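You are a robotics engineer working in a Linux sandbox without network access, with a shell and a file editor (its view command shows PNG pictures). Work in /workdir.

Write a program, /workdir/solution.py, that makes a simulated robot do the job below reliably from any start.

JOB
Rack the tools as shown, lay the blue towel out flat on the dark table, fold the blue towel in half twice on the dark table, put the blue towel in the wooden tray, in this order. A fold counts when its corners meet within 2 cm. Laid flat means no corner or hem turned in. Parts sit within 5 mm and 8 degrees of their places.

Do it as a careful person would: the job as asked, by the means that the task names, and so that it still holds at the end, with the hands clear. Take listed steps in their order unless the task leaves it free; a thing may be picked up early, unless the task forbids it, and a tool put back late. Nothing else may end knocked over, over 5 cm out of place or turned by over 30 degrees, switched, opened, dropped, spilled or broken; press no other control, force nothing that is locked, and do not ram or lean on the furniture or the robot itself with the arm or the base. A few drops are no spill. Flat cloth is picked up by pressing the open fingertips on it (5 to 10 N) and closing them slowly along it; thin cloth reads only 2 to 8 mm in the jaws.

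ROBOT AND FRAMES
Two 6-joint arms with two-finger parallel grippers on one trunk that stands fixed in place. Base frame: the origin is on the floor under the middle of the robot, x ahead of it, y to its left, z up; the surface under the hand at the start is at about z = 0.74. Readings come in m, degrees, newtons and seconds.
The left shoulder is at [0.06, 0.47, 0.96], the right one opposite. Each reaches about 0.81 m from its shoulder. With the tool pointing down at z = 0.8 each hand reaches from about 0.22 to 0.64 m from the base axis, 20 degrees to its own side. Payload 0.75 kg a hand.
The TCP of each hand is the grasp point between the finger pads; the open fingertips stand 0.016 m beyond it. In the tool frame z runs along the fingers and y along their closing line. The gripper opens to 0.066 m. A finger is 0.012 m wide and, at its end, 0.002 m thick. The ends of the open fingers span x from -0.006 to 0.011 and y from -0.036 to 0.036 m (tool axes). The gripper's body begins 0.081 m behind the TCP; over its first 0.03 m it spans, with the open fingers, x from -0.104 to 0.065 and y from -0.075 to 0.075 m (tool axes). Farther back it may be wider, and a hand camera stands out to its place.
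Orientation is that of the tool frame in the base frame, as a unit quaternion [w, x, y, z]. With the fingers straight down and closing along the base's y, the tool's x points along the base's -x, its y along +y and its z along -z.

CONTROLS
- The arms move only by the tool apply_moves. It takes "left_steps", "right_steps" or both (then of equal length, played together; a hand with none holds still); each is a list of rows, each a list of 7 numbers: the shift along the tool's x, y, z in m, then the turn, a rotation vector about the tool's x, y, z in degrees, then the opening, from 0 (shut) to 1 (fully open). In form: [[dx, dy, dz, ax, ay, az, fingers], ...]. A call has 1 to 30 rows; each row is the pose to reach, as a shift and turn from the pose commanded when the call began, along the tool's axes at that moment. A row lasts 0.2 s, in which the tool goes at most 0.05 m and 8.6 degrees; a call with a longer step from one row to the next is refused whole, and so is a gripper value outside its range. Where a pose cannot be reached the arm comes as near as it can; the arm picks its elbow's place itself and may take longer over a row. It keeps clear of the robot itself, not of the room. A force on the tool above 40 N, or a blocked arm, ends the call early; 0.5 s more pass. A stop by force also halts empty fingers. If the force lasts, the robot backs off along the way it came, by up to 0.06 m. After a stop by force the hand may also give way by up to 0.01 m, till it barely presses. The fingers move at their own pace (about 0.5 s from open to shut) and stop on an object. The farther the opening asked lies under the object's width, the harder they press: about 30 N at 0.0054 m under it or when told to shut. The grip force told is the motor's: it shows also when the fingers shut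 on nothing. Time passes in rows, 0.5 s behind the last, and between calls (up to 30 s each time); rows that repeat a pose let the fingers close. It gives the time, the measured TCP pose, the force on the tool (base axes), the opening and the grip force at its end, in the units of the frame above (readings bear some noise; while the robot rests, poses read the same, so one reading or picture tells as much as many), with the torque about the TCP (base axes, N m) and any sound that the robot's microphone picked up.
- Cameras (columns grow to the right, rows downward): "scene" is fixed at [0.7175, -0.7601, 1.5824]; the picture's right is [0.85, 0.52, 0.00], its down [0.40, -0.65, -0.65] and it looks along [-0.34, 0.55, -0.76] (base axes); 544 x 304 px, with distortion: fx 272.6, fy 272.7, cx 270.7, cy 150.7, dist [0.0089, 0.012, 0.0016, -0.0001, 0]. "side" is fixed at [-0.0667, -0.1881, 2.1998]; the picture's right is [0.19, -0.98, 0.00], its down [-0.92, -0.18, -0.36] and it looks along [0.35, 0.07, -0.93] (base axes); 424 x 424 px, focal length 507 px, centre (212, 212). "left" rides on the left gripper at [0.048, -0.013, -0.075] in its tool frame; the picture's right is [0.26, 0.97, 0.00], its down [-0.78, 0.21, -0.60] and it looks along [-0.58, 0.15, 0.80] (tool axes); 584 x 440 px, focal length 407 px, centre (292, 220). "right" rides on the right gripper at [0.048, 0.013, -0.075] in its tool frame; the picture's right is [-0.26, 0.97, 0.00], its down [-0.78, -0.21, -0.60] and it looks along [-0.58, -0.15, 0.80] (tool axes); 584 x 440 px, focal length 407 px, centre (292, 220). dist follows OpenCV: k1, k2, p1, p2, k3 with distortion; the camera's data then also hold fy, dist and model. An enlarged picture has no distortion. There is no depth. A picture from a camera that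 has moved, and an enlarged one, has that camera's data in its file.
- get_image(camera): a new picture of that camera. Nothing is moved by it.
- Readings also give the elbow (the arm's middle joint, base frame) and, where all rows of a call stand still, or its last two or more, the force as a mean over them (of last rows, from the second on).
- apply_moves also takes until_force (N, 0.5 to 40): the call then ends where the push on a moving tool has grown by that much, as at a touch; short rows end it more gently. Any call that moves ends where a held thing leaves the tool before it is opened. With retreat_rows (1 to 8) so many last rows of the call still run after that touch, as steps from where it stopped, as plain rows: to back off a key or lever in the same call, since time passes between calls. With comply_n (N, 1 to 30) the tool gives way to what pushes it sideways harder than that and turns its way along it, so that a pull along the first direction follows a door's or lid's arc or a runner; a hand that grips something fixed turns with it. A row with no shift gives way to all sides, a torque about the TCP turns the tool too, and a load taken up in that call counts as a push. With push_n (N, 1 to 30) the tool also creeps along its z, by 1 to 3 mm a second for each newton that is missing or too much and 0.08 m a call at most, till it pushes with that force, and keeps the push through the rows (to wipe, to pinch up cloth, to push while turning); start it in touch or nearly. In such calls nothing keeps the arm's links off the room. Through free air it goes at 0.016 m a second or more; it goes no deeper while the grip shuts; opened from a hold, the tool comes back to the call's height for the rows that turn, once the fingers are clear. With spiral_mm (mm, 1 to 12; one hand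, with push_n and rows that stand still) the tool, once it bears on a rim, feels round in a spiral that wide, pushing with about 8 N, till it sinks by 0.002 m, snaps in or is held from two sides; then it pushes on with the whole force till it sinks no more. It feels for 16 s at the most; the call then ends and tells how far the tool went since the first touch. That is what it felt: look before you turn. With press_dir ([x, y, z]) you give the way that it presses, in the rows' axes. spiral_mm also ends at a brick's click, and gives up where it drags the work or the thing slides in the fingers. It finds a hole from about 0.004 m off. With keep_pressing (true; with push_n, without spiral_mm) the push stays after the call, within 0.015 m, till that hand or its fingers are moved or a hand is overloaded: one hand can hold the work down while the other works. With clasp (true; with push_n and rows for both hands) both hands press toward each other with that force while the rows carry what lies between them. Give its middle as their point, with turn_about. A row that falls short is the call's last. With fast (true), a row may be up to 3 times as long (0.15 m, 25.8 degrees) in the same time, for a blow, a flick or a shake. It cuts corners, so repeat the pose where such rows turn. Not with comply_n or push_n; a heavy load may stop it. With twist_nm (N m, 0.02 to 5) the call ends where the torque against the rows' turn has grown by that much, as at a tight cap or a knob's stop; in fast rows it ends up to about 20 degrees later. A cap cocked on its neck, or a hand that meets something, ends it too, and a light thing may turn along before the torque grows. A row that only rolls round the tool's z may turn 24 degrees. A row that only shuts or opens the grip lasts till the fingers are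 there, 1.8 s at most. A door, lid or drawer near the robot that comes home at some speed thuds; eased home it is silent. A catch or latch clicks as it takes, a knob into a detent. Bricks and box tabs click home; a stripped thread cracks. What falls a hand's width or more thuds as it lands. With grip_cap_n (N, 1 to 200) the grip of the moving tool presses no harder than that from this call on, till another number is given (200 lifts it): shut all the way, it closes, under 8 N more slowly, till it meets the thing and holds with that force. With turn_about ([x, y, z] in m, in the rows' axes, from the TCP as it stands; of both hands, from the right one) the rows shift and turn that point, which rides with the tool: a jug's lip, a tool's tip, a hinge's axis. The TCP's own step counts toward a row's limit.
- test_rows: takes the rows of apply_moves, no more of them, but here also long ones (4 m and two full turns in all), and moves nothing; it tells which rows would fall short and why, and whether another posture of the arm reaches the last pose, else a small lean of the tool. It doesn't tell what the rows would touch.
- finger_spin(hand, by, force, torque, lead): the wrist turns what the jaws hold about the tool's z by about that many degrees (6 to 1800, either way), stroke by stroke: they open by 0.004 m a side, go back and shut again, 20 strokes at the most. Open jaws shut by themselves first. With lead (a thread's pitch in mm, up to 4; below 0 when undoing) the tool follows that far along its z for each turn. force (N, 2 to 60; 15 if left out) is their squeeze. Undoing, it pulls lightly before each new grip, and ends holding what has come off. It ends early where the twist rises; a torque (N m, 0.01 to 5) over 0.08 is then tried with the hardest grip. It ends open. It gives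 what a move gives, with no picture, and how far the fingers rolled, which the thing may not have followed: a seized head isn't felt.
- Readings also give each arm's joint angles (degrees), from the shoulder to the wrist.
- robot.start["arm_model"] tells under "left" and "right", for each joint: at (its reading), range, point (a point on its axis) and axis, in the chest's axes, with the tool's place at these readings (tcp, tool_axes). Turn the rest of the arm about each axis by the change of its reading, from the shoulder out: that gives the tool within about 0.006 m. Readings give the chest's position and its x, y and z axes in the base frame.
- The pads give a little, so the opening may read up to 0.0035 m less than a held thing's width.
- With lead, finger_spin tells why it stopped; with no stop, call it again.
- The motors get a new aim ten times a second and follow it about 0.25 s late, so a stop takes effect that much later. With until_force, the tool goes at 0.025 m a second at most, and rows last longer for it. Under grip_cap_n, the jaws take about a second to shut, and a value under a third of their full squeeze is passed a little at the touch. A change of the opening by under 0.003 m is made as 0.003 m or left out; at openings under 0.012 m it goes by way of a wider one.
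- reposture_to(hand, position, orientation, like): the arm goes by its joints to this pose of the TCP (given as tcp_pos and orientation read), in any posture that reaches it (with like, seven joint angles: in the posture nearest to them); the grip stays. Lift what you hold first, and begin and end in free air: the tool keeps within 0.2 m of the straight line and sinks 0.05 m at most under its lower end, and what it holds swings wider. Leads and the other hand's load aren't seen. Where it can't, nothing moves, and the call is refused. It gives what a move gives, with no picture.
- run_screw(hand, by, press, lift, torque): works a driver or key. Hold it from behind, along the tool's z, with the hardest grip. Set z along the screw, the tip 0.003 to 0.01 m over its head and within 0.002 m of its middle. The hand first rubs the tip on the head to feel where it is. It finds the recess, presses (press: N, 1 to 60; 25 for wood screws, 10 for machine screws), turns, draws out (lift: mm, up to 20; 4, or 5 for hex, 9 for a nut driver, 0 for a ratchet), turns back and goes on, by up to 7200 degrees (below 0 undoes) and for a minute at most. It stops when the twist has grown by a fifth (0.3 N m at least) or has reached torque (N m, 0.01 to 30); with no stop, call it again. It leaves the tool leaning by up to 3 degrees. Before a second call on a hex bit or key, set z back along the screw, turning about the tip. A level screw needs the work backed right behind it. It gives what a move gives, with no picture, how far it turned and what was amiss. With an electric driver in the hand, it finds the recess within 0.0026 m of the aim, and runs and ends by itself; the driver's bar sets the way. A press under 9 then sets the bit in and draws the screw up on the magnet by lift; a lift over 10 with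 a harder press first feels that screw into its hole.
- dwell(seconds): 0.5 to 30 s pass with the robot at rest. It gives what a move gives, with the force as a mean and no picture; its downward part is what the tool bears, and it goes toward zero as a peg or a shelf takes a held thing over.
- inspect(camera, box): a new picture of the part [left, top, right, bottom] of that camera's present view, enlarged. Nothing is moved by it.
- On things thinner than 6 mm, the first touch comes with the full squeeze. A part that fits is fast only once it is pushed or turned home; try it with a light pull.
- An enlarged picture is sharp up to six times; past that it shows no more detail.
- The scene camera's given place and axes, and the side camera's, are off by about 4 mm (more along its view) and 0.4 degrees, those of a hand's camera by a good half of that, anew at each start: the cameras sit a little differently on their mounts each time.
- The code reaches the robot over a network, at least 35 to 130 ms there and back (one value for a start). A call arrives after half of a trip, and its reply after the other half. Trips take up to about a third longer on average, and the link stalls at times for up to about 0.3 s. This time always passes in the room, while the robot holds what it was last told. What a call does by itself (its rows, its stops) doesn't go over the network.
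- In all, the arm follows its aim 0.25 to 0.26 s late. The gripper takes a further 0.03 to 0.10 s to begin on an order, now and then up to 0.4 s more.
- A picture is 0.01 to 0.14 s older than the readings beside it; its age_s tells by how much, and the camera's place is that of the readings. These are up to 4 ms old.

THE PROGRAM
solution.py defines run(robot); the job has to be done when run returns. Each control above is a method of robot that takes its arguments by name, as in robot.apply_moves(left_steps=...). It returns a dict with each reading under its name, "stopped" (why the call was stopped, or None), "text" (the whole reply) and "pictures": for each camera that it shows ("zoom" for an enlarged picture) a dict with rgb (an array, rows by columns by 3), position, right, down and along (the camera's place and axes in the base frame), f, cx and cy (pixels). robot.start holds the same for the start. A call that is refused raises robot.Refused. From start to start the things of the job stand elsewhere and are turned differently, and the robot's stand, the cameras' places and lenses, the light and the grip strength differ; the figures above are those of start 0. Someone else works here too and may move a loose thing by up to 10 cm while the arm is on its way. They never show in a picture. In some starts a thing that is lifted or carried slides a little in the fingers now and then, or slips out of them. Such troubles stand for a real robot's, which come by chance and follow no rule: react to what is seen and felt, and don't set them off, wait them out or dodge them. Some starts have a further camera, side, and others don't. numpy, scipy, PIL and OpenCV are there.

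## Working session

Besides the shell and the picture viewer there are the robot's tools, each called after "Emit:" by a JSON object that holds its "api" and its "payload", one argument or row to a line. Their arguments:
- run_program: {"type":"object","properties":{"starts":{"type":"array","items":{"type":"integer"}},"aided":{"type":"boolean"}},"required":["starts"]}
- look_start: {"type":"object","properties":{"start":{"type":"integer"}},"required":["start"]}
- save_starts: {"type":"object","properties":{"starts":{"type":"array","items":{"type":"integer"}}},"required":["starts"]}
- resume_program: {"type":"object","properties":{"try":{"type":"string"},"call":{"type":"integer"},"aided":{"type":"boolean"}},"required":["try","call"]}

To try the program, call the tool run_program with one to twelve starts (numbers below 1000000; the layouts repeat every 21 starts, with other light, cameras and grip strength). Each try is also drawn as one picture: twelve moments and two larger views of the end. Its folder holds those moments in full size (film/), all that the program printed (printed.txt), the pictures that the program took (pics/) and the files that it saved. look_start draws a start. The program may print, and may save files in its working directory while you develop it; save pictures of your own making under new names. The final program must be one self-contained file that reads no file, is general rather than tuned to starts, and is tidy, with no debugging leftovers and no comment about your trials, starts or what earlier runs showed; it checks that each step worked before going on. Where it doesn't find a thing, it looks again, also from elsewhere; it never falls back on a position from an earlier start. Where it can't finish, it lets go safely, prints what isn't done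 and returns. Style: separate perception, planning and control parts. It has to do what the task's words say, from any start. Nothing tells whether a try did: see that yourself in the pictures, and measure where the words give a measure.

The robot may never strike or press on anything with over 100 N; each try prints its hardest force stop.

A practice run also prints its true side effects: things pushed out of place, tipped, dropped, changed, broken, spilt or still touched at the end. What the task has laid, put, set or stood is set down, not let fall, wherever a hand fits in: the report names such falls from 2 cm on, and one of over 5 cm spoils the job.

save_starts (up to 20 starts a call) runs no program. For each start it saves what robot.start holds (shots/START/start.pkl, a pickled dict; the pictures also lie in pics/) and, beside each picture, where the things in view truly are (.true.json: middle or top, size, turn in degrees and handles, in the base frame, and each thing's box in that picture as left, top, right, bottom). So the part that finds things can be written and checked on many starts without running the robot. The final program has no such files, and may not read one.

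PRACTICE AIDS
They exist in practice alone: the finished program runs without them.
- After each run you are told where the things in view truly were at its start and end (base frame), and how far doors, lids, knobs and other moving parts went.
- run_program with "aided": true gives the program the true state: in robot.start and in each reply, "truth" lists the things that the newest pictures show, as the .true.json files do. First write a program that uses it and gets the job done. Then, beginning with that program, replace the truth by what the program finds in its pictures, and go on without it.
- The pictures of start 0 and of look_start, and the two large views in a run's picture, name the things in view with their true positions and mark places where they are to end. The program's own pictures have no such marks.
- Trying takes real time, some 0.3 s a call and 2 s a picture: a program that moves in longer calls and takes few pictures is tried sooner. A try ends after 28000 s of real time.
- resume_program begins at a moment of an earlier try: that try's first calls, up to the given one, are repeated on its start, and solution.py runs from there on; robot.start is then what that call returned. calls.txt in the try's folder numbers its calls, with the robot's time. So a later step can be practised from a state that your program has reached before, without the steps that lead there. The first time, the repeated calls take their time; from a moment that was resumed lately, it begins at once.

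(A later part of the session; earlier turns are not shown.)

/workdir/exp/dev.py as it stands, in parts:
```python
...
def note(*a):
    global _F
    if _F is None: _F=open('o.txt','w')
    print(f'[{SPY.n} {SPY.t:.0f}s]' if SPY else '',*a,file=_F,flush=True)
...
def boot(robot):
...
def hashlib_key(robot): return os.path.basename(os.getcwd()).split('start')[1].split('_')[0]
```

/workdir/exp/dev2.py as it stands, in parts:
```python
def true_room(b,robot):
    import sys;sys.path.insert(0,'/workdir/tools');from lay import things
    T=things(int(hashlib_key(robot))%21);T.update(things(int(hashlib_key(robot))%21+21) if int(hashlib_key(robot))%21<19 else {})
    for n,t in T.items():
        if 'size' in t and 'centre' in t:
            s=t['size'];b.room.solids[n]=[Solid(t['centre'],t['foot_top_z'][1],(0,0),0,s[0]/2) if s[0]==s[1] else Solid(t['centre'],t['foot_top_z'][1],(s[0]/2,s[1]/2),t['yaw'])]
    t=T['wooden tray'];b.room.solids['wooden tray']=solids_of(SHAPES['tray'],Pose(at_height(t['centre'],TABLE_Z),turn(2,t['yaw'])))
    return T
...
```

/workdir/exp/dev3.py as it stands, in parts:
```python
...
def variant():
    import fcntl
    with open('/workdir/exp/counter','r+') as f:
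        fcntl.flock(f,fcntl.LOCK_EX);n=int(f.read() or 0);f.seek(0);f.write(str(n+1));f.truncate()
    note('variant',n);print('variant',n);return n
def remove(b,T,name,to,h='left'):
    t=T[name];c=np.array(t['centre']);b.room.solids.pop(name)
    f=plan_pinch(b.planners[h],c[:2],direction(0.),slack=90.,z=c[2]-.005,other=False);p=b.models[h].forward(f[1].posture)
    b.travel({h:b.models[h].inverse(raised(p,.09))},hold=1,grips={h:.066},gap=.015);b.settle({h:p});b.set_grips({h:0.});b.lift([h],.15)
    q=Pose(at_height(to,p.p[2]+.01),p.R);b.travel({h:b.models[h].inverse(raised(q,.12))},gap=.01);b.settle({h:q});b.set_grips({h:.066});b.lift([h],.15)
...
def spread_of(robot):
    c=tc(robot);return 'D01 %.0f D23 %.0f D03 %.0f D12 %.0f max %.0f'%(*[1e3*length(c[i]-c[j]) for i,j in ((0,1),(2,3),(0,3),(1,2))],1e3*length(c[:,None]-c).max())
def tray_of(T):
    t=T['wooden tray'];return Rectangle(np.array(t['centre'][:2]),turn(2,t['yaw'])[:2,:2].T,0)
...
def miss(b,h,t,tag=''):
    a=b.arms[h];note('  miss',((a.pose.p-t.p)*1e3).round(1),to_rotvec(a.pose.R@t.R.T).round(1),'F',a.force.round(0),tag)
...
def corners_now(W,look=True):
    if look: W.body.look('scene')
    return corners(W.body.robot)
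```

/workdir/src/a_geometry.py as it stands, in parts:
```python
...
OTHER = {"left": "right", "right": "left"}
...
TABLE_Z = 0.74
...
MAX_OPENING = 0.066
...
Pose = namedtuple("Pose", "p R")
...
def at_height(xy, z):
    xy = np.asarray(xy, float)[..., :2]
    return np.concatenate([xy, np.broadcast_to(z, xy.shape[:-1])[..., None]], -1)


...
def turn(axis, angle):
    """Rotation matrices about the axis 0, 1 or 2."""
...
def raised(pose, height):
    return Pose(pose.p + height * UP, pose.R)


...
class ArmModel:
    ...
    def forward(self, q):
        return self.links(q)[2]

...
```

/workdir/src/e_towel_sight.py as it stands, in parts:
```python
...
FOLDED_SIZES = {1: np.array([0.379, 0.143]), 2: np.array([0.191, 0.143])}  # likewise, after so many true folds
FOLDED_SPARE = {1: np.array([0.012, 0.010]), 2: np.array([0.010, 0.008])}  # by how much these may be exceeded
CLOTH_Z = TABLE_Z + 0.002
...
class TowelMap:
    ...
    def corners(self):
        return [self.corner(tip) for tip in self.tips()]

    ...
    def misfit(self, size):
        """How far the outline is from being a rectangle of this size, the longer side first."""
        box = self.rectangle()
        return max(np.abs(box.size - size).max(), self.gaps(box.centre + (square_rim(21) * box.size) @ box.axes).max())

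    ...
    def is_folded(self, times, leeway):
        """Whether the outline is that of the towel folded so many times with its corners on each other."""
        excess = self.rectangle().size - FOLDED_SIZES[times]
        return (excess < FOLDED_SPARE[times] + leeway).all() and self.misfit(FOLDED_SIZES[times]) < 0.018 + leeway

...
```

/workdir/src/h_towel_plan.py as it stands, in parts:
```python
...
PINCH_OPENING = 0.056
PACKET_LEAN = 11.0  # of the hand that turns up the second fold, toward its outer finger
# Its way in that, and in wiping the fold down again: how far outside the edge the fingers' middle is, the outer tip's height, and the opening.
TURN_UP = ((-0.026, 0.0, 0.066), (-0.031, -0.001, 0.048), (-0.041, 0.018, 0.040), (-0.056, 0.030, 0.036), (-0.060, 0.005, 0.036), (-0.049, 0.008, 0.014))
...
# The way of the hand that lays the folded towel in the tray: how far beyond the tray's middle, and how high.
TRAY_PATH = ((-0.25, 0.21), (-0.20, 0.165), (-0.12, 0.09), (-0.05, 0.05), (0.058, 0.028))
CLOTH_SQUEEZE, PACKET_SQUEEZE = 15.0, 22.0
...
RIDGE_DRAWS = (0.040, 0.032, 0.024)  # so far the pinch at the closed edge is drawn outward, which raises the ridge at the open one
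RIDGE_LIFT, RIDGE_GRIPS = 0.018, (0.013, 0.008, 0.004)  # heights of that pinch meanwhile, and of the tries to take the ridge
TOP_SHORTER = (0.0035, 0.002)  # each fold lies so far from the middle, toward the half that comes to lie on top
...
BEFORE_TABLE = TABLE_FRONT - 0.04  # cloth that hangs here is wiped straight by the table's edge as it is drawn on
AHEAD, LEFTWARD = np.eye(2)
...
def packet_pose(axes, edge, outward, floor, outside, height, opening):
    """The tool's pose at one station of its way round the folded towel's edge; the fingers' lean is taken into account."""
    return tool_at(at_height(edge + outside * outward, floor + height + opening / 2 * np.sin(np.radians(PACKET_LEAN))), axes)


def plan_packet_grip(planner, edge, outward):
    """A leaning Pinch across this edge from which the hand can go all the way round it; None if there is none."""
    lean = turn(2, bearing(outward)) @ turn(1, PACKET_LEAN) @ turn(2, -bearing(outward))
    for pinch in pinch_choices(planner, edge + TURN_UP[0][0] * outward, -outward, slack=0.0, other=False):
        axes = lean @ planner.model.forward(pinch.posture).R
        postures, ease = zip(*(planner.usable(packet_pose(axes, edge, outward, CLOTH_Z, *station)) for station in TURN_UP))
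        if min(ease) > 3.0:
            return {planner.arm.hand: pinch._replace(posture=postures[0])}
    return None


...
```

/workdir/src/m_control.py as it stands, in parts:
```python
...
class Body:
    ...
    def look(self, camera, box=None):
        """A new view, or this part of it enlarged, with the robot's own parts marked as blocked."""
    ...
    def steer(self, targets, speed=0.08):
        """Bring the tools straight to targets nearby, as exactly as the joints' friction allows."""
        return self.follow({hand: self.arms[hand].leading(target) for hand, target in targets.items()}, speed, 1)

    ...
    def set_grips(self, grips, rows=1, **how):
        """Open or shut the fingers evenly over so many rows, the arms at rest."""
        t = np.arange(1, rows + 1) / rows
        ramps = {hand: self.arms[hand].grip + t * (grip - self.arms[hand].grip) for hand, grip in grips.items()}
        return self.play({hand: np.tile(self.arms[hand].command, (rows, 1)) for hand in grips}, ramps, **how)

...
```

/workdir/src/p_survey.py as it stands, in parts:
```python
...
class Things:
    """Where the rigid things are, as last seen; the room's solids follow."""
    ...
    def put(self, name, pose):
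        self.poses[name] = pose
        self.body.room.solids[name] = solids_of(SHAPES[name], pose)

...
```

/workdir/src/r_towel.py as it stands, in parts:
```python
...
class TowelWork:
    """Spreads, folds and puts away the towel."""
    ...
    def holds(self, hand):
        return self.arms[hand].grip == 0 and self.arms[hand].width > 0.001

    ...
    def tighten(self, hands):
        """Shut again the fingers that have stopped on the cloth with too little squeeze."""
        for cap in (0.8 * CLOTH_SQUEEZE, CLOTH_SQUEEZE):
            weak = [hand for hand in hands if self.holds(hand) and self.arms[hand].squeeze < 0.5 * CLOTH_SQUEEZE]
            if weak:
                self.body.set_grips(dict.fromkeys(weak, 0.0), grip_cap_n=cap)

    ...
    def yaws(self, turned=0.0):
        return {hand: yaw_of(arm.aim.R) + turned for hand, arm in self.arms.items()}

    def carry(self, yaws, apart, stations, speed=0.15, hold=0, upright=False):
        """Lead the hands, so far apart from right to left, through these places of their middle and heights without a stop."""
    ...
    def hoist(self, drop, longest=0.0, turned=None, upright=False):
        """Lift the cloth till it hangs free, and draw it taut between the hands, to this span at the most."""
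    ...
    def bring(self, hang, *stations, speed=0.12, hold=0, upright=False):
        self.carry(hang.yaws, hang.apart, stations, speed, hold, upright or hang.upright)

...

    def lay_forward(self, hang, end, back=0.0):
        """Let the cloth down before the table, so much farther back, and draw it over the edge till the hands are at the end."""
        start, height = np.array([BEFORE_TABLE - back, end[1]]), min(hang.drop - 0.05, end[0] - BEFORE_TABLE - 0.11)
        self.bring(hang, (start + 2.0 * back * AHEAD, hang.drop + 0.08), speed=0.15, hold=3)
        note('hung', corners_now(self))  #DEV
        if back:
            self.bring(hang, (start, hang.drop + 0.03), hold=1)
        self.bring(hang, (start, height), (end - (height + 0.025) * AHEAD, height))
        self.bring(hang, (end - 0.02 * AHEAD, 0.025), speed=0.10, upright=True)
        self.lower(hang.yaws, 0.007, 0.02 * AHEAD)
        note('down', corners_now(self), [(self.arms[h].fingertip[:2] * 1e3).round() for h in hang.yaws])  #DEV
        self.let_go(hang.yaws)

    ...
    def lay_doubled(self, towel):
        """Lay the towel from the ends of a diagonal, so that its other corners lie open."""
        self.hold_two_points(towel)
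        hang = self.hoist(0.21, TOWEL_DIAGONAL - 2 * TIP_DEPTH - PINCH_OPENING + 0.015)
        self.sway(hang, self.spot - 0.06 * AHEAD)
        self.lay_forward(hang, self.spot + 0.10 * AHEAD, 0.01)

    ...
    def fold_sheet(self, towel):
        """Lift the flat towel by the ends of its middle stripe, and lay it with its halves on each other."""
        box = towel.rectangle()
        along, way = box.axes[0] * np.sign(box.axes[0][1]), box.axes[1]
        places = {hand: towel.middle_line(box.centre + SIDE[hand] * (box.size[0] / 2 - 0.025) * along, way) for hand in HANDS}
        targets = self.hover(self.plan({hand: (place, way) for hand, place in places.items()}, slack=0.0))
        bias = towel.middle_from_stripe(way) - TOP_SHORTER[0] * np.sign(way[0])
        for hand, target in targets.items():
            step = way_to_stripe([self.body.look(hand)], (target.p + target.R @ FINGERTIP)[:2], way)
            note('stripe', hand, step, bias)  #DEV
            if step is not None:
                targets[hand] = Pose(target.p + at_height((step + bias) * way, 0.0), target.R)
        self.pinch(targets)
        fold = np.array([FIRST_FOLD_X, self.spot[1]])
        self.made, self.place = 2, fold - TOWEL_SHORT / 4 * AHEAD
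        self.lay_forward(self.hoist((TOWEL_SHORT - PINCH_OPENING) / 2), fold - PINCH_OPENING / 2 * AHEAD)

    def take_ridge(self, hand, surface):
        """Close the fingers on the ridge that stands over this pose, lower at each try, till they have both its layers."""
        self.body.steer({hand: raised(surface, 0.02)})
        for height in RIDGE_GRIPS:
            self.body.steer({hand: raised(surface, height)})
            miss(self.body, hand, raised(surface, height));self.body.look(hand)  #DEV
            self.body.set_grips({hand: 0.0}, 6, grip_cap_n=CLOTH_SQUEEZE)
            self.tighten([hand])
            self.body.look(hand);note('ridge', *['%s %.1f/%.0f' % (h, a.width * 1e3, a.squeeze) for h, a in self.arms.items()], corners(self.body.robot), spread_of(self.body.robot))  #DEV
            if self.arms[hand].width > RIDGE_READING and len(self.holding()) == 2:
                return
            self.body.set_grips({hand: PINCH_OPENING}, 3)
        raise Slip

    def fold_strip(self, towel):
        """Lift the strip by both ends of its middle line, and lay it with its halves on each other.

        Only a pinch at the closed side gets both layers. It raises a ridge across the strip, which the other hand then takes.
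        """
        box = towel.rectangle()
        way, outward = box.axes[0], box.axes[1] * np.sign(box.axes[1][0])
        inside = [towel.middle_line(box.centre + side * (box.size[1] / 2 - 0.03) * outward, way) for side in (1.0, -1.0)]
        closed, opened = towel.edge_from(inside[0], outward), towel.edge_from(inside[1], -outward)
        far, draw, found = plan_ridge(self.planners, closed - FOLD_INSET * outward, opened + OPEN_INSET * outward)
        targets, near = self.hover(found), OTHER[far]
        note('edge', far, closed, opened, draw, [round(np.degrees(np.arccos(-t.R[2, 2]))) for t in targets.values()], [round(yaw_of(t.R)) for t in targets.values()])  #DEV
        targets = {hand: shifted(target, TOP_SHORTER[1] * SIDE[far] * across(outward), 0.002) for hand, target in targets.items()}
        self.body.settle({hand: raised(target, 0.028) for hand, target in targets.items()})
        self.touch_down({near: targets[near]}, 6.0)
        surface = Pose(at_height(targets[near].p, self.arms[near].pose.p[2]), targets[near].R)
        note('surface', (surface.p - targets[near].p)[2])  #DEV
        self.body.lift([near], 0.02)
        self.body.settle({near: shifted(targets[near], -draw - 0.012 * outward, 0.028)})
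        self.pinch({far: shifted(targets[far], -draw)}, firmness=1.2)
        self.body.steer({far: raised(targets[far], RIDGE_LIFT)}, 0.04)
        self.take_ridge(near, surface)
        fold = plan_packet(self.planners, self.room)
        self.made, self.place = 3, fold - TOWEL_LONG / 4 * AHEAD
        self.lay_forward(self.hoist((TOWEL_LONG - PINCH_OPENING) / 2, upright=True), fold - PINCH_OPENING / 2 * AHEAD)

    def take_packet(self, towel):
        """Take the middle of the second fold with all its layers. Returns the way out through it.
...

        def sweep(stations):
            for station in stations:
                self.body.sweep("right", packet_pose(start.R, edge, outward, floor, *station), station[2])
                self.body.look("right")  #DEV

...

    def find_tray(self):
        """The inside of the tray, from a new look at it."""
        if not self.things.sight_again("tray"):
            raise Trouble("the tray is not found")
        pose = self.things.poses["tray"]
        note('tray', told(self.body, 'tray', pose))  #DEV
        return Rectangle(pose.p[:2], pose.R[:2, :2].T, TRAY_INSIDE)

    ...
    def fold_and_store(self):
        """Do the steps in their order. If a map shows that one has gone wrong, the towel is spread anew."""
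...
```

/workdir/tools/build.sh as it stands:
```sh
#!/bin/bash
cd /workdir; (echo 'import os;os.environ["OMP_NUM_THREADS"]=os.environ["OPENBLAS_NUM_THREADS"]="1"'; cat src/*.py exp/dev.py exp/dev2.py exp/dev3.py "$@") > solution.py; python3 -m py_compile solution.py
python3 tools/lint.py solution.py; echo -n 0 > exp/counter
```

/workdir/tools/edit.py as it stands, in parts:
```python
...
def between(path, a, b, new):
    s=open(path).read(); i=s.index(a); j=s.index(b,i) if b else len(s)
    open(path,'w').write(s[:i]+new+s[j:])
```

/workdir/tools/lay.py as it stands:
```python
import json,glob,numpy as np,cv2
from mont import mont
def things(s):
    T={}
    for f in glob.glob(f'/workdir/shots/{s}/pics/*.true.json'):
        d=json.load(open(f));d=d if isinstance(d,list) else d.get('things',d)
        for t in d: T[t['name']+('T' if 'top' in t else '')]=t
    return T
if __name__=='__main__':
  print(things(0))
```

View /workdir/view/a.png

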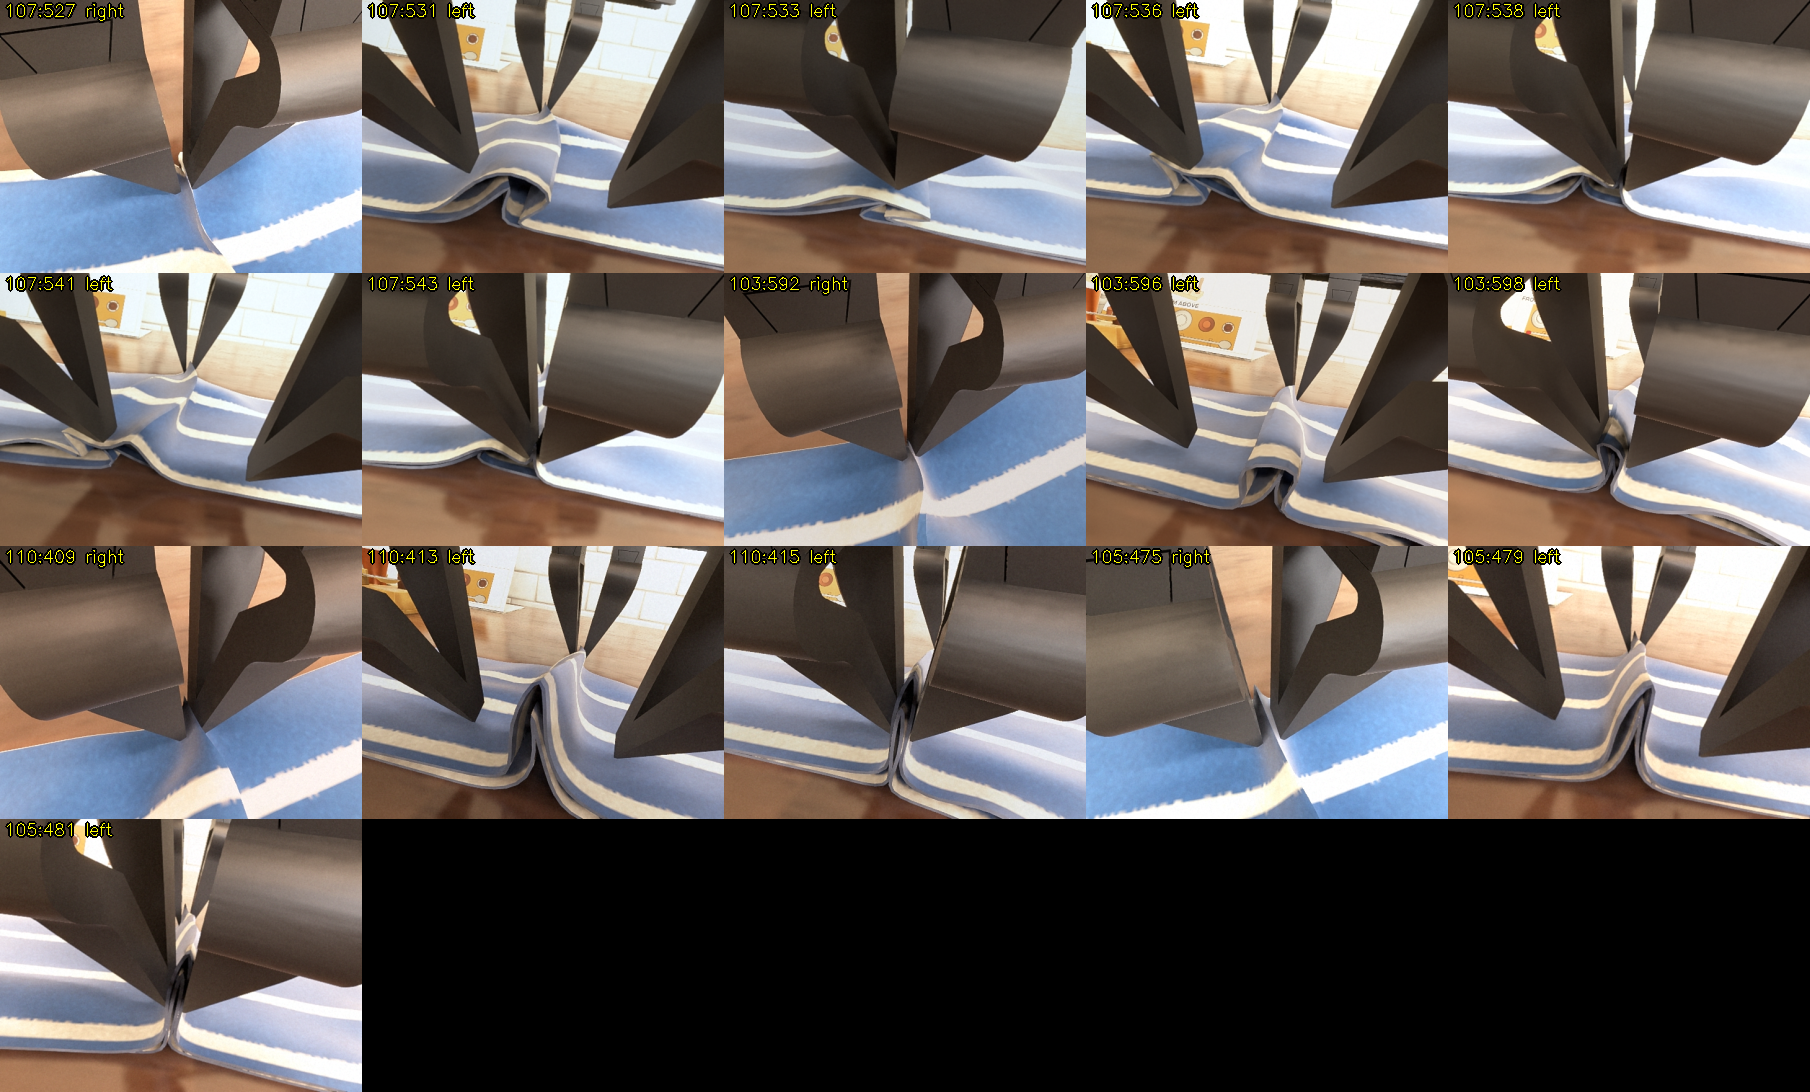

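```bash
cd /workdir; cp -r src src_068; tools/e.sh <<'EOF'
E='src/e_towel_sight.py';H='src/h_towel_plan.py';R='src/r_towel.py'
sub(E,"FOLDED_SPARE = {1: np.array([0.012, 0.010]), 2: np.array([0.010, 0.008])}","FOLDED_SPARE = {1: np.array([0.012, 0.018]), 2: np.array([0.015, 0.013])}")
sub(E,"self.misfit(FOLDED_SIZES[times]) < 0.018 + leeway","self.misfit(FOLDED_SIZES[times]) < 0.023 + leeway")
between(H,"# Its way in that, and in wiping","FIRST_FOLD_X",'''# Its way in that: how far outside the edge the outer fingertip is, how high, and the opening.
TURN_UP = ((0.007, 0.0, 0.066), (-0.007, -0.001, 0.048), (-0.021, 0.018, 0.040), (-0.038, 0.030, 0.036), (-0.042, 0.005, 0.036), (-0.042, 0.008, 0.014))
PULL_BACK = (-0.016, 0.008, 0.0)  # where a fold that is badly held is laid down again
PACKET_READING = (0.0034, 0.0095)  # of jaws that hold all layers of the folded towel by their faces
RIDGE_READING = (0.003, 0.008)  # likewise, with both layers of the strip's ridge in them
''')
sub(H,"TRAY_PATH = ((-0.25, 0.21), (-0.20, 0.165), (-0.12, 0.09), (-0.05, 0.05), (0.058, 0.028))","TRAY_PATH = ((-0.28, 0.215), (-0.16, 0.18), (-0.09, 0.16), (-0.03, 0.11), (0.025, 0.055), (0.062, 0.028))")
between(H,"RIDGE_LIFT, RIDGE_GRIPS","TOP_SHORTER","RIDGE_HEIGHTS = ((0.018, 0.013), (0.034, 0.013), (0.048, 0.010))  # of that pinch and of the other hand's fingertips, for each try\n")
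sub(H,"at_height(edge + outside * outward, floor","at_height(edge + (outside - opening / 2) * outward, floor")
sub(H,"edge + TURN_UP[0][0] * outward","edge + (TURN_UP[0][0] - MAX_OPENING / 2) * outward")
between(R,"    def lay_forward(","        self.bring(hang, (end - 0.02 * AHEAD",'''    def lay_forward(self, hang, end, back=0.01, dip=0.05):
        """Let the cloth down before the table, so much farther back and so far below its top, and draw it over the edge to the end.

        It has to hang still first, since a corner that swings onto the table's top gets tucked under.
        """
        start, height = np.array([BEFORE_TABLE - back, end[1]]), min(hang.drop - dip, end[0] - BEFORE_TABLE - 0.10)
        self.bring(hang, (start + 0.025 * AHEAD, hang.drop + 0.075), speed=0.15, hold=2)
        self.bring(hang, (start, hang.drop + 0.055), speed=0.05, hold=5)
        note('hung', corners_now(self))  #DEV
        self.bring(hang, (start, height), speed=0.09)
        note('dipped', corners_now(self))  #DEV
        self.bring(hang, (end - (height + 0.025) * AHEAD, height))
''')
sub(R,"self.spot + 0.10 * AHEAD, 0.01)","self.spot + 0.10 * AHEAD)")
between(R,"    def take_ridge(","    def fold_strip(",'''    def take_ridge(self, far, drawn, surface):
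        """Draw the far hand's pinch to that pose and close the other hand on the ridge over the surface; raise it higher for each new try."""
        near = OTHER[far]
        for lift, height in RIDGE_HEIGHTS:
            self.body.steer({far: raised(drawn, lift)}, 0.04)
            for above in (0.007, 0.0):
                self.body.steer({near: raised(surface, height + above)})
            miss(self.body, near, raised(surface, height));self.body.look(near)  #DEV
            self.body.set_grips({near: 0.0}, 6, grip_cap_n=CLOTH_SQUEEZE)
            self.tighten([near])
            self.body.look(near);note('ridge', *['%s %.1f/%.0f' % (h, a.width * 1e3, a.squeeze) for h, a in self.arms.items()], corners(self.body.robot), spread_of(self.body.robot))  #DEV
            if RIDGE_READING[0] < self.arms[near].width < RIDGE_READING[1] and self.holds(far):
                return
            self.body.set_grips({near: PINCH_OPENING}, 3)
            self.body.lift([near], 0.012)
        raise Slip

''')
sub(R,'''        self.body.steer({far: raised(targets[far], RIDGE_LIFT)}, 0.04)
        self.take_ridge(near, surface)
''','''        self.take_ridge(far, targets[far], surface)
''')
sub(R,"upright=True), fold - PINCH_OPENING / 2 * AHEAD)\n\n    def take_packet","upright=True), fold - PINCH_OPENING / 2 * AHEAD, 0.02, 0.025)\n\n    def take_packet")
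between(R,"        def sweep(stations):","    def find_tray",'''        def sweep(station):
            self.body.sweep("right", packet_pose(start.R, edge, outward, floor, *station), station[2])
            if station[1] > .025 or station[2] < .062 and station[0] < -.02: self.body.look("right")  #DEV

        for station in TURN_UP[1:]:
            sweep(station)
        self.body.set_grips({"right": 0.0}, 3, grip_cap_n=PACKET_SQUEEZE)
        self.tighten(["right"])
        self.body.look("right");note('scooped', arm.width, arm.squeeze, corners(self.body.robot), spread_of(self.body.robot))  #DEV
        if not PACKET_READING[0] < arm.width < PACKET_READING[1]:
            if self.holds("right"):
                sweep(PULL_BACK)
            raise Slip
        return outward

''')
EOF
cat > exp/cl11.py <<'EOF'
TMAX=880
HEAD=((7,0,66),(-7,-1,48),(-21,18,40))
HOPS=dict(A=((-38,30,36),(-42,5,36),(-42,8,14)),B=((-38,30,36),(-31,4,46),(-33,7,14)),C=((-38,30,36),(-22,3,54),(-32,5,14)),
 D=((-36,32,36),(-50,42,36),(-38,4,50),(-42,7,14)),E=((-32,28,40),(-30,4,44),(-38,6,14)),F=((-36,32,36),(-50,42,36),(-28,4,60),(-40,6,14)))
_pc=pinch_choices
def main(robot):
    global TURN_UP,RIDGE_HEIGHTS,PACKET_READING,pinch_choices
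    b,_=boot(robot);T=true_room(b,robot);X=Things(b);W=TowelWork(b,X);W.place=np.array(T['blue towel']['centre'][:2])
    t=T['wooden tray'];b.room.solids.pop('wooden tray');X.put('tray',Pose(at_height(t['centre'],TABLE_Z),turn(2,t['yaw'])))
    if int(hashlib_key(robot))%21==14: remove(b,T,'shaker cap',np.array([.5,.52]))
    v=variant()
    if v%2: RIDGE_HEIGHTS=((0.030,0.017),(0.042,0.013),(0.052,0.010))
    lay,go,take=W.lay_forward,W.let_go,W.take_packet;st=dict(n=0,rel=0)
    def lay2(hang,end,back=.01,dip=.05):
        if back==.02 and not st['rel']:
            st['rel']=1
            for k in range(2):
                W.let_go=lambda h:None
                try: lay(hang,end,back,dip)
                finally: W.let_go=go
                note('LAY',k,spread_of(robot))
                h=W.hoist(hang.drop,upright=True,turned=0.)
                s=1 if v%4<2 else -1
                try:
                    W.carry({a:y+45*s for a,y in h.yaws.items()},turn(2,45*s)[:2,:2]@h.apart,[((.40,end[1]),hang.drop+.09)],upright=True)
                    if k==0:
                        W.bring(h,((.22,end[1]),hang.drop+.08),speed=.15)
                        for i in range(7): note('swing',robot.t,corners_now(W))
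                except Trouble: note('no turn')
                hang=h
        lay(hang,end,back,dip)
    W.lay_forward=lay2
    def take2(towel):
        global TURN_UP,PACKET_READING,pinch_choices
        n=st['n'];st['n']+=1;name='ABCDEF'[(n+v)%6];tilted=(n//6+n+v//6)%2
        TURN_UP=tuple(tuple(x/1e3 for x in s) for s in HEAD+HOPS[name]);real=robot.t>760 or n>=12
        PACKET_READING=(.0034,.0095) if real else (1,0)
        note('HOP',name,tilted,real,corners(robot),spread_of(robot))
        if tilted: pinch_choices=lambda pl,*a,**k:sorted(_pc(pl,*a,**k),key=lambda c:-pl.model.forward(c.posture).R[2,2]>np.cos(np.radians(15)))
        try: return take(towel)
        finally: pinch_choices=_pc
    W.take_packet=take2
    ft=W.find_tray;W.find_tray=lambda:ft() if W.made==4 or robot.t>760 or st['n']>=12 else tray_of(T)
    cf=W.confirmed;W.confirmed=lambda towel,lee:3 if W.made==3 and st['n'] and towel.is_folded(2,.015) else cf(towel,lee)
    W.fold_and_store();note('DONE')
EOF
sed -n 1,60p tools/csmoke.py
```

```text
import sys,os,time,traceback
from fake import Fake
from lay import things
import numpy as np
src=open('/workdir/solution.py').read()
for n in map(int,sys.argv[1:]) if len(sys.argv)>1 else range(21):
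    d=f'/tmp/smoke_start{n}';os.makedirs(d,exist_ok=True);os.chdir(d)
    g={'__name__':'sol'};exec(compile(src,'solution.py','exec'),g);globals().update({k:v for k,v in g.items() if k not in ('__name__','sys','os','src','n')})
    g['TowelMap0']=g['TowelMap'];g["told"]=g["corners"]=g['spread_of']=g['corners_now']=lambda *r:'';g['way_to_stripe']=g['way_to_edge']=lambda *a:None;g['RIDGE_READING']=0
    class Syn(TowelMap):
        def __init__(s,c,size,ang):
            s.chart=chart=Chart((0.20,-0.90),(1.0,0.55),0.0015);P=chart.places();s.ax=turn(2,ang)[:2,:2].T;L=(P-c)@s.ax.T;s.views=[]
            s.mask=(np.abs(L)<np.array(size)/2).all(-1)&(P[...,0]>.258);s.seen=np.ones(chart.shape,bool);s.whiteness=((L[...,1]%.044)<.01)*1.*s.mask
            s.area=s.mask.sum()*chart.step**2;s.found=True;s.outline=chart.place(max(cv2.findContours(s.mask.astype(np.uint8),cv2.RETR_EXTERNAL,cv2.CHAIN_APPROX_NONE)[0],key=len)[:,0,::-1]);s.centre=P[s.mask].mean(0)
        def stripes_near(s,p): return s.ax[0]
    class Blind:
        def __init__(s,*a): pass
        found=True;outline=np.array([[.47,0]])
        def edge_from(s,p,w): return p+.03*w
        def outer_corner(s,w): return np.array([.47,c[1]+w[1]*.185])
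    g['TowelMap']=Blind
    F=Fake(n);b=Body(F);T=things(n%21);T.update(things(n%21+21) if n%21<19 else {});X=Things(b);b.room.wall_y=T['dark tableT']['top'][1]+.74
    for k in ('stand','tray','leaflet'):
        t=T.get(NAMES[k])
        if t and 'yaw' in t: X.put(k,Pose(at_height(t['centre'],TABLE_Z),turn(2,t['yaw'])))
    for k in PARTS: X.put(k,seat_of(k,X.poses))
    if 'spoon rest' in T: t=T['spoon rest'];b.room.solids['spoon rest']=[Solid(t['centre'],TABLE_Z+REST_TOP,(.05,.016),t['yaw'])]
    GAP=[1];play0=b.play
    def play(rows,*a,**k):
        gp=b.planners['left'].gap_to_other(*[rows.get(h,b.arms[h].command[None]) for h in HANDS]).min();GAP[0]=min(GAP[0],gp)
        if gp<.008 and os.environ.get("V"): print(round(gp,3),[x.name for x in traceback.extract_stack()][-6:-1])
        return play0(rows,*a,**k)
    b.play=play
    W=TowelWork(b,X);X.sight_again=lambda n:True;c=W.spot=plan_spot(b.planners,b.room);pk=plan_packet(b.planners,b.room);e=np.array([.445,c[1]]);out=[n,c.round(3),'crowd %.2f'%b.room.crowding(c[None],np.array([.1325,.1825]),.02)[0],pk.round(2)];S=(.365,.265)
    def far():
        m=Syn(c,S,90);H=[h for h in m.hems_from_corners() if h.ends[0].place[0]>c[0]];m.hems_from_corners=lambda:H;m.hems_on_outline=lambda:[];return W.lay_by_hem(m)
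    def wing(sg):
        m=Syn(c,S,90);a=np.array([.31,c[1]-sg*.07]);e=np.array([.52,c[1]+sg*.2]);w=unit(e-a);i=across(w)*-sg
        m.hems_from_corners=lambda:[Hem([Corner(a,unit(w+i),w,.5),Corner(e,unit(i-w),-w,2.)],length(e-a))];m.hems_on_outline=lambda:[];return W.lay_by_hem(m)
    def dbl():
        tip,way=plan_lane(b.planners,b.room);W.trailing_corner=lambda t,w:Corner(tip+.01*way,way,way,.5);W.lay_doubled(Syn(np.array(T['blue towel']['centre'][:2]),(.17,.14),20))
    def tray(sg): g["PACKET_READING"]=(0,1);W.into_tray(Syn(pk-[.095,0],(.19,.14),5*sg))
    def cover():
        vs=W.views_round(c);ch=Chart(c-[.15,.2],c+[.15,.2],.004);out.append('cover %.3f'%np.max([v.coverage(ch,.742,.5)>0 for v in vs],0).mean())
    if os.environ.get('COV'):
        for vx,vy,vd,vp,vw in eval(os.environ['COV']):
            g['VAR'].update(vx=vx,vy=vy,vd=vd,vp=vp,vw=vw);W.park(*HANDS);t=F.t
            vs=W.views_round(c);ch=Chart(c-[.16,.21],c+[.16,.21],.02);M=np.array([v.coverage(ch,.742,.5)>0 for v in vs]);print(n,(vx,vy,vd,vp,vw),len(vs),'cover %.3f both %.2f t %.0f'%(M.max(0).mean(),M.min(0).mean(),F.t-t),[v.pose.p.round(2) for v in vs])
            if os.environ.get('V'):
                for r in (M[0]+2*M[-1])[::-1,::-1]: print(''.join('.LR#'[i] for i in r))
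        continue
    for name,f in (('map',cover),('dbl',dbl),('w+',lambda:wing(1)),('w-',lambda:wing(-1)),('near',lambda:W.lay_by_hem(Syn(c,S,90))),('far',far),('pull',lambda:W.pull_in(Syn(c-[.11,0],S,90))),('f1',lambda:W.fold_sheet(Syn(c,S,90))),
                   ('f2',lambda:W.fold_strip(Syn(e-.068*AHEAD,(.37,.136),90))),('t+',lambda:tray(1)),('t-',lambda:tray(-1))):
        t=F.t
        if os.environ.get('ONLY') and name not in os.environ['ONLY'].split(): continue
        try: W.park(*HANDS);GAP[0]=1;r=f();out.append('%s %.0f gap %.0f%s'%(name,F.t-t,GAP[0]*1e3,' FALSE' if r is False else ''))
        except Exception as ex:
            out.append('%s %r@%s'%(name,ex,[x.name for x in traceback.extract_tb(ex.__traceback__)][-3:]));b.set_grips(dict.fromkeys(HANDS,.06))
            if not isinstance(ex,(Slip,Trouble)): traceback.print_exc(limit=-1);sys.exit()
    print(*out,[l.split()[1] for l in open('o.txt') if l.startswith(' way')],flush=True)
```

```bash
cd /workdir; sed -i "s/g\['RIDGE_READING'\]=0/g['RIDGE_READING']=(0,1)/" tools/csmoke.py; tools/build.sh exp/cl11.py; cd tools; (ONLY="dbl f1 f2 t+ t-" timeout 500 python3 csmoke.py 0 1 2 3 4 5 6 7 8 9 10 > /tmp/a.txt 2>&1 &  ONLY="dbl f1 f2 t+ t-" timeout 500 python3 csmoke.py 11 12 13 14 15 16 17 18 19 20 > /tmp/b.txt 2>&1; wait); cat /tmp/a.txt /tmp/b.txt | cut -c1-260
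```

```text
0 [ 0.415 -0.09 ] crowd 0.00 [ 0.48 -0.08] dbl 68 gap 138 f1 34 gap 65 f2 60 gap 18 t+ 38 gap 261 t- 36 gap 265 []
1 [ 0.415 -0.055] crowd 1.38 [ 0.48 -0.08] dbl 68 gap 107 f1 34 gap 70 f2 61 gap 14 t+ 38 gap 261 t- 36 gap 265 []
2 [ 0.415 -0.09 ] crowd 0.00 [ 0.48 -0.08] dbl 68 gap 162 f1 32 gap 65 f2 60 gap 18 t+ 37 gap 261 t- 36 gap 265 []
3 [0.415 0.055] crowd 0.19 [ 0.48 -0.03] dbl 69 gap 108 f1 34 gap 69 f2 61 gap 7 t+ 38 gap 181 t- 36 gap 182 []
4 [0.415 0.06 ] crowd 0.00 [ 0.48 -0.03] dbl 68 gap 108 f1 34 gap 65 f2 61 gap 8 t+ 38 gap 186 t- 35 gap 186 []
5 [ 0.415 -0.03 ] crowd 0.00 [ 0.48 -0.08] dbl 68 gap 107 f1 34 gap 69 f2 61 gap 13 t+ 38 gap 261 t- 36 gap 265 []
6 [0.415 0.05 ] crowd 0.00 [ 0.48 -0.06] dbl 68 gap 125 f1 34 gap 70 f2 61 gap 12 t+ 38 gap 227 t- 35 gap 227 []
7 [ 0.405 -0.055] crowd 0.00 [ 0.48 -0.08] dbl 69 gap 107 f1 34 gap 71 f2 61 gap 14 t+ 38 gap 261 t- 36 gap 265 []
8 [0.415 0.015] crowd 0.00 [ 0.48 -0.08] dbl 68 gap 128 f1 34 gap 69 f2 52 gap 10 t+ 37 gap 249 t- 36 gap 249 []
UNEASY left -3.9323026178854263 [38.9314 70.9323 37.3944 44.7882 66.7066 88.0823]
UNEASY left -3.9323026178854263 [38.9314 70.9323 37.3944 44.7882 66.7066 88.0823]
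UNEASY left -3.9323026178854263 [38.9314 70.9323 37.3944 44.7882 66.7066 88.0823]
9 [ 0.415 -0.115] crowd 0.00 [ 0.48 -0.08] dbl 68 gap 117 f1 34 gap 71 f2 60 gap 13 t+ 37 gap 261 t- 36 gap 265 []
10 [0.415 0.005] crowd 0.00 [ 0.48 -0.08] dbl 68 gap 107 f1 34 gap 71 f2 51 gap 15 t+ 38 gap 261 t- 36 gap 263 []
11 [ 0.415 -0.11 ] crowd 0.15 [ 0.48 -0.08] dbl 68 gap 166 f1 32 gap 70 f2 61 gap 20 t+ 37 gap 261 t- 36 gap 265 []
12 [ 0.41 -0.02] crowd 0.00 [ 0.48 -0.08] dbl 68 gap 107 f1 34 gap 69 f2 63 gap 6 t+ 37 gap 261 t- 36 gap 265 []
13 [ 0.405 -0.115] crowd 0.08 [ 0.48 -0.08] dbl 69 gap 117 f1 34 gap 66 f2 60 gap 14 t+ 38 gap 261 t- 36 gap 265 []
14 [0.405 0.105] crowd 0.00 [0.48 0.  ] dbl 68 gap 98 f1 34 gap 65 f2 60 gap 10 t+ 39 gap 158 t- 36 gap 159 []
15 [0.415 0.005] crowd 0.00 [ 0.48 -0.08] dbl 68 gap 100 f1 34 gap 71 f2 51 gap 15 t+ 37 gap 241 t- 36 gap 241 []
16 [ 0.415 -0.095] crowd 0.00 [ 0.48 -0.08] dbl 68 gap 117 f1 34 gap 65 f2 60 gap 18 t+ 38 gap 261 t- 36 gap 265 []
17 [ 0.415 -0.005] crowd 0.00 [ 0.48 -0.08] dbl 68 gap 107 f1 34 gap 69 f2 51 gap 15 t+ 38 gap 261 t- 36 gap 265 []
18 [ 0.415 -0.01 ] crowd 0.00 [ 0.48 -0.08] dbl 68 gap 128 f1 34 gap 71 f2 51 gap 16 t+ 37 gap 261 t- 36 gap 265 []
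19 [ 0.415 -0.075] crowd 0.00 [ 0.48 -0.08] dbl 68 gap 139 f1 34 gap 65 f2 61 gap 11 t+ 38 gap 261 t- 36 gap 265 []
20 [0.415 0.01 ] crowd 0.00 [ 0.48 -0.08] dbl 68 gap 107 f1 34 gap 69 f2 51 gap 16 t+ 38 gap 261 t- 36 gap 265 []
```

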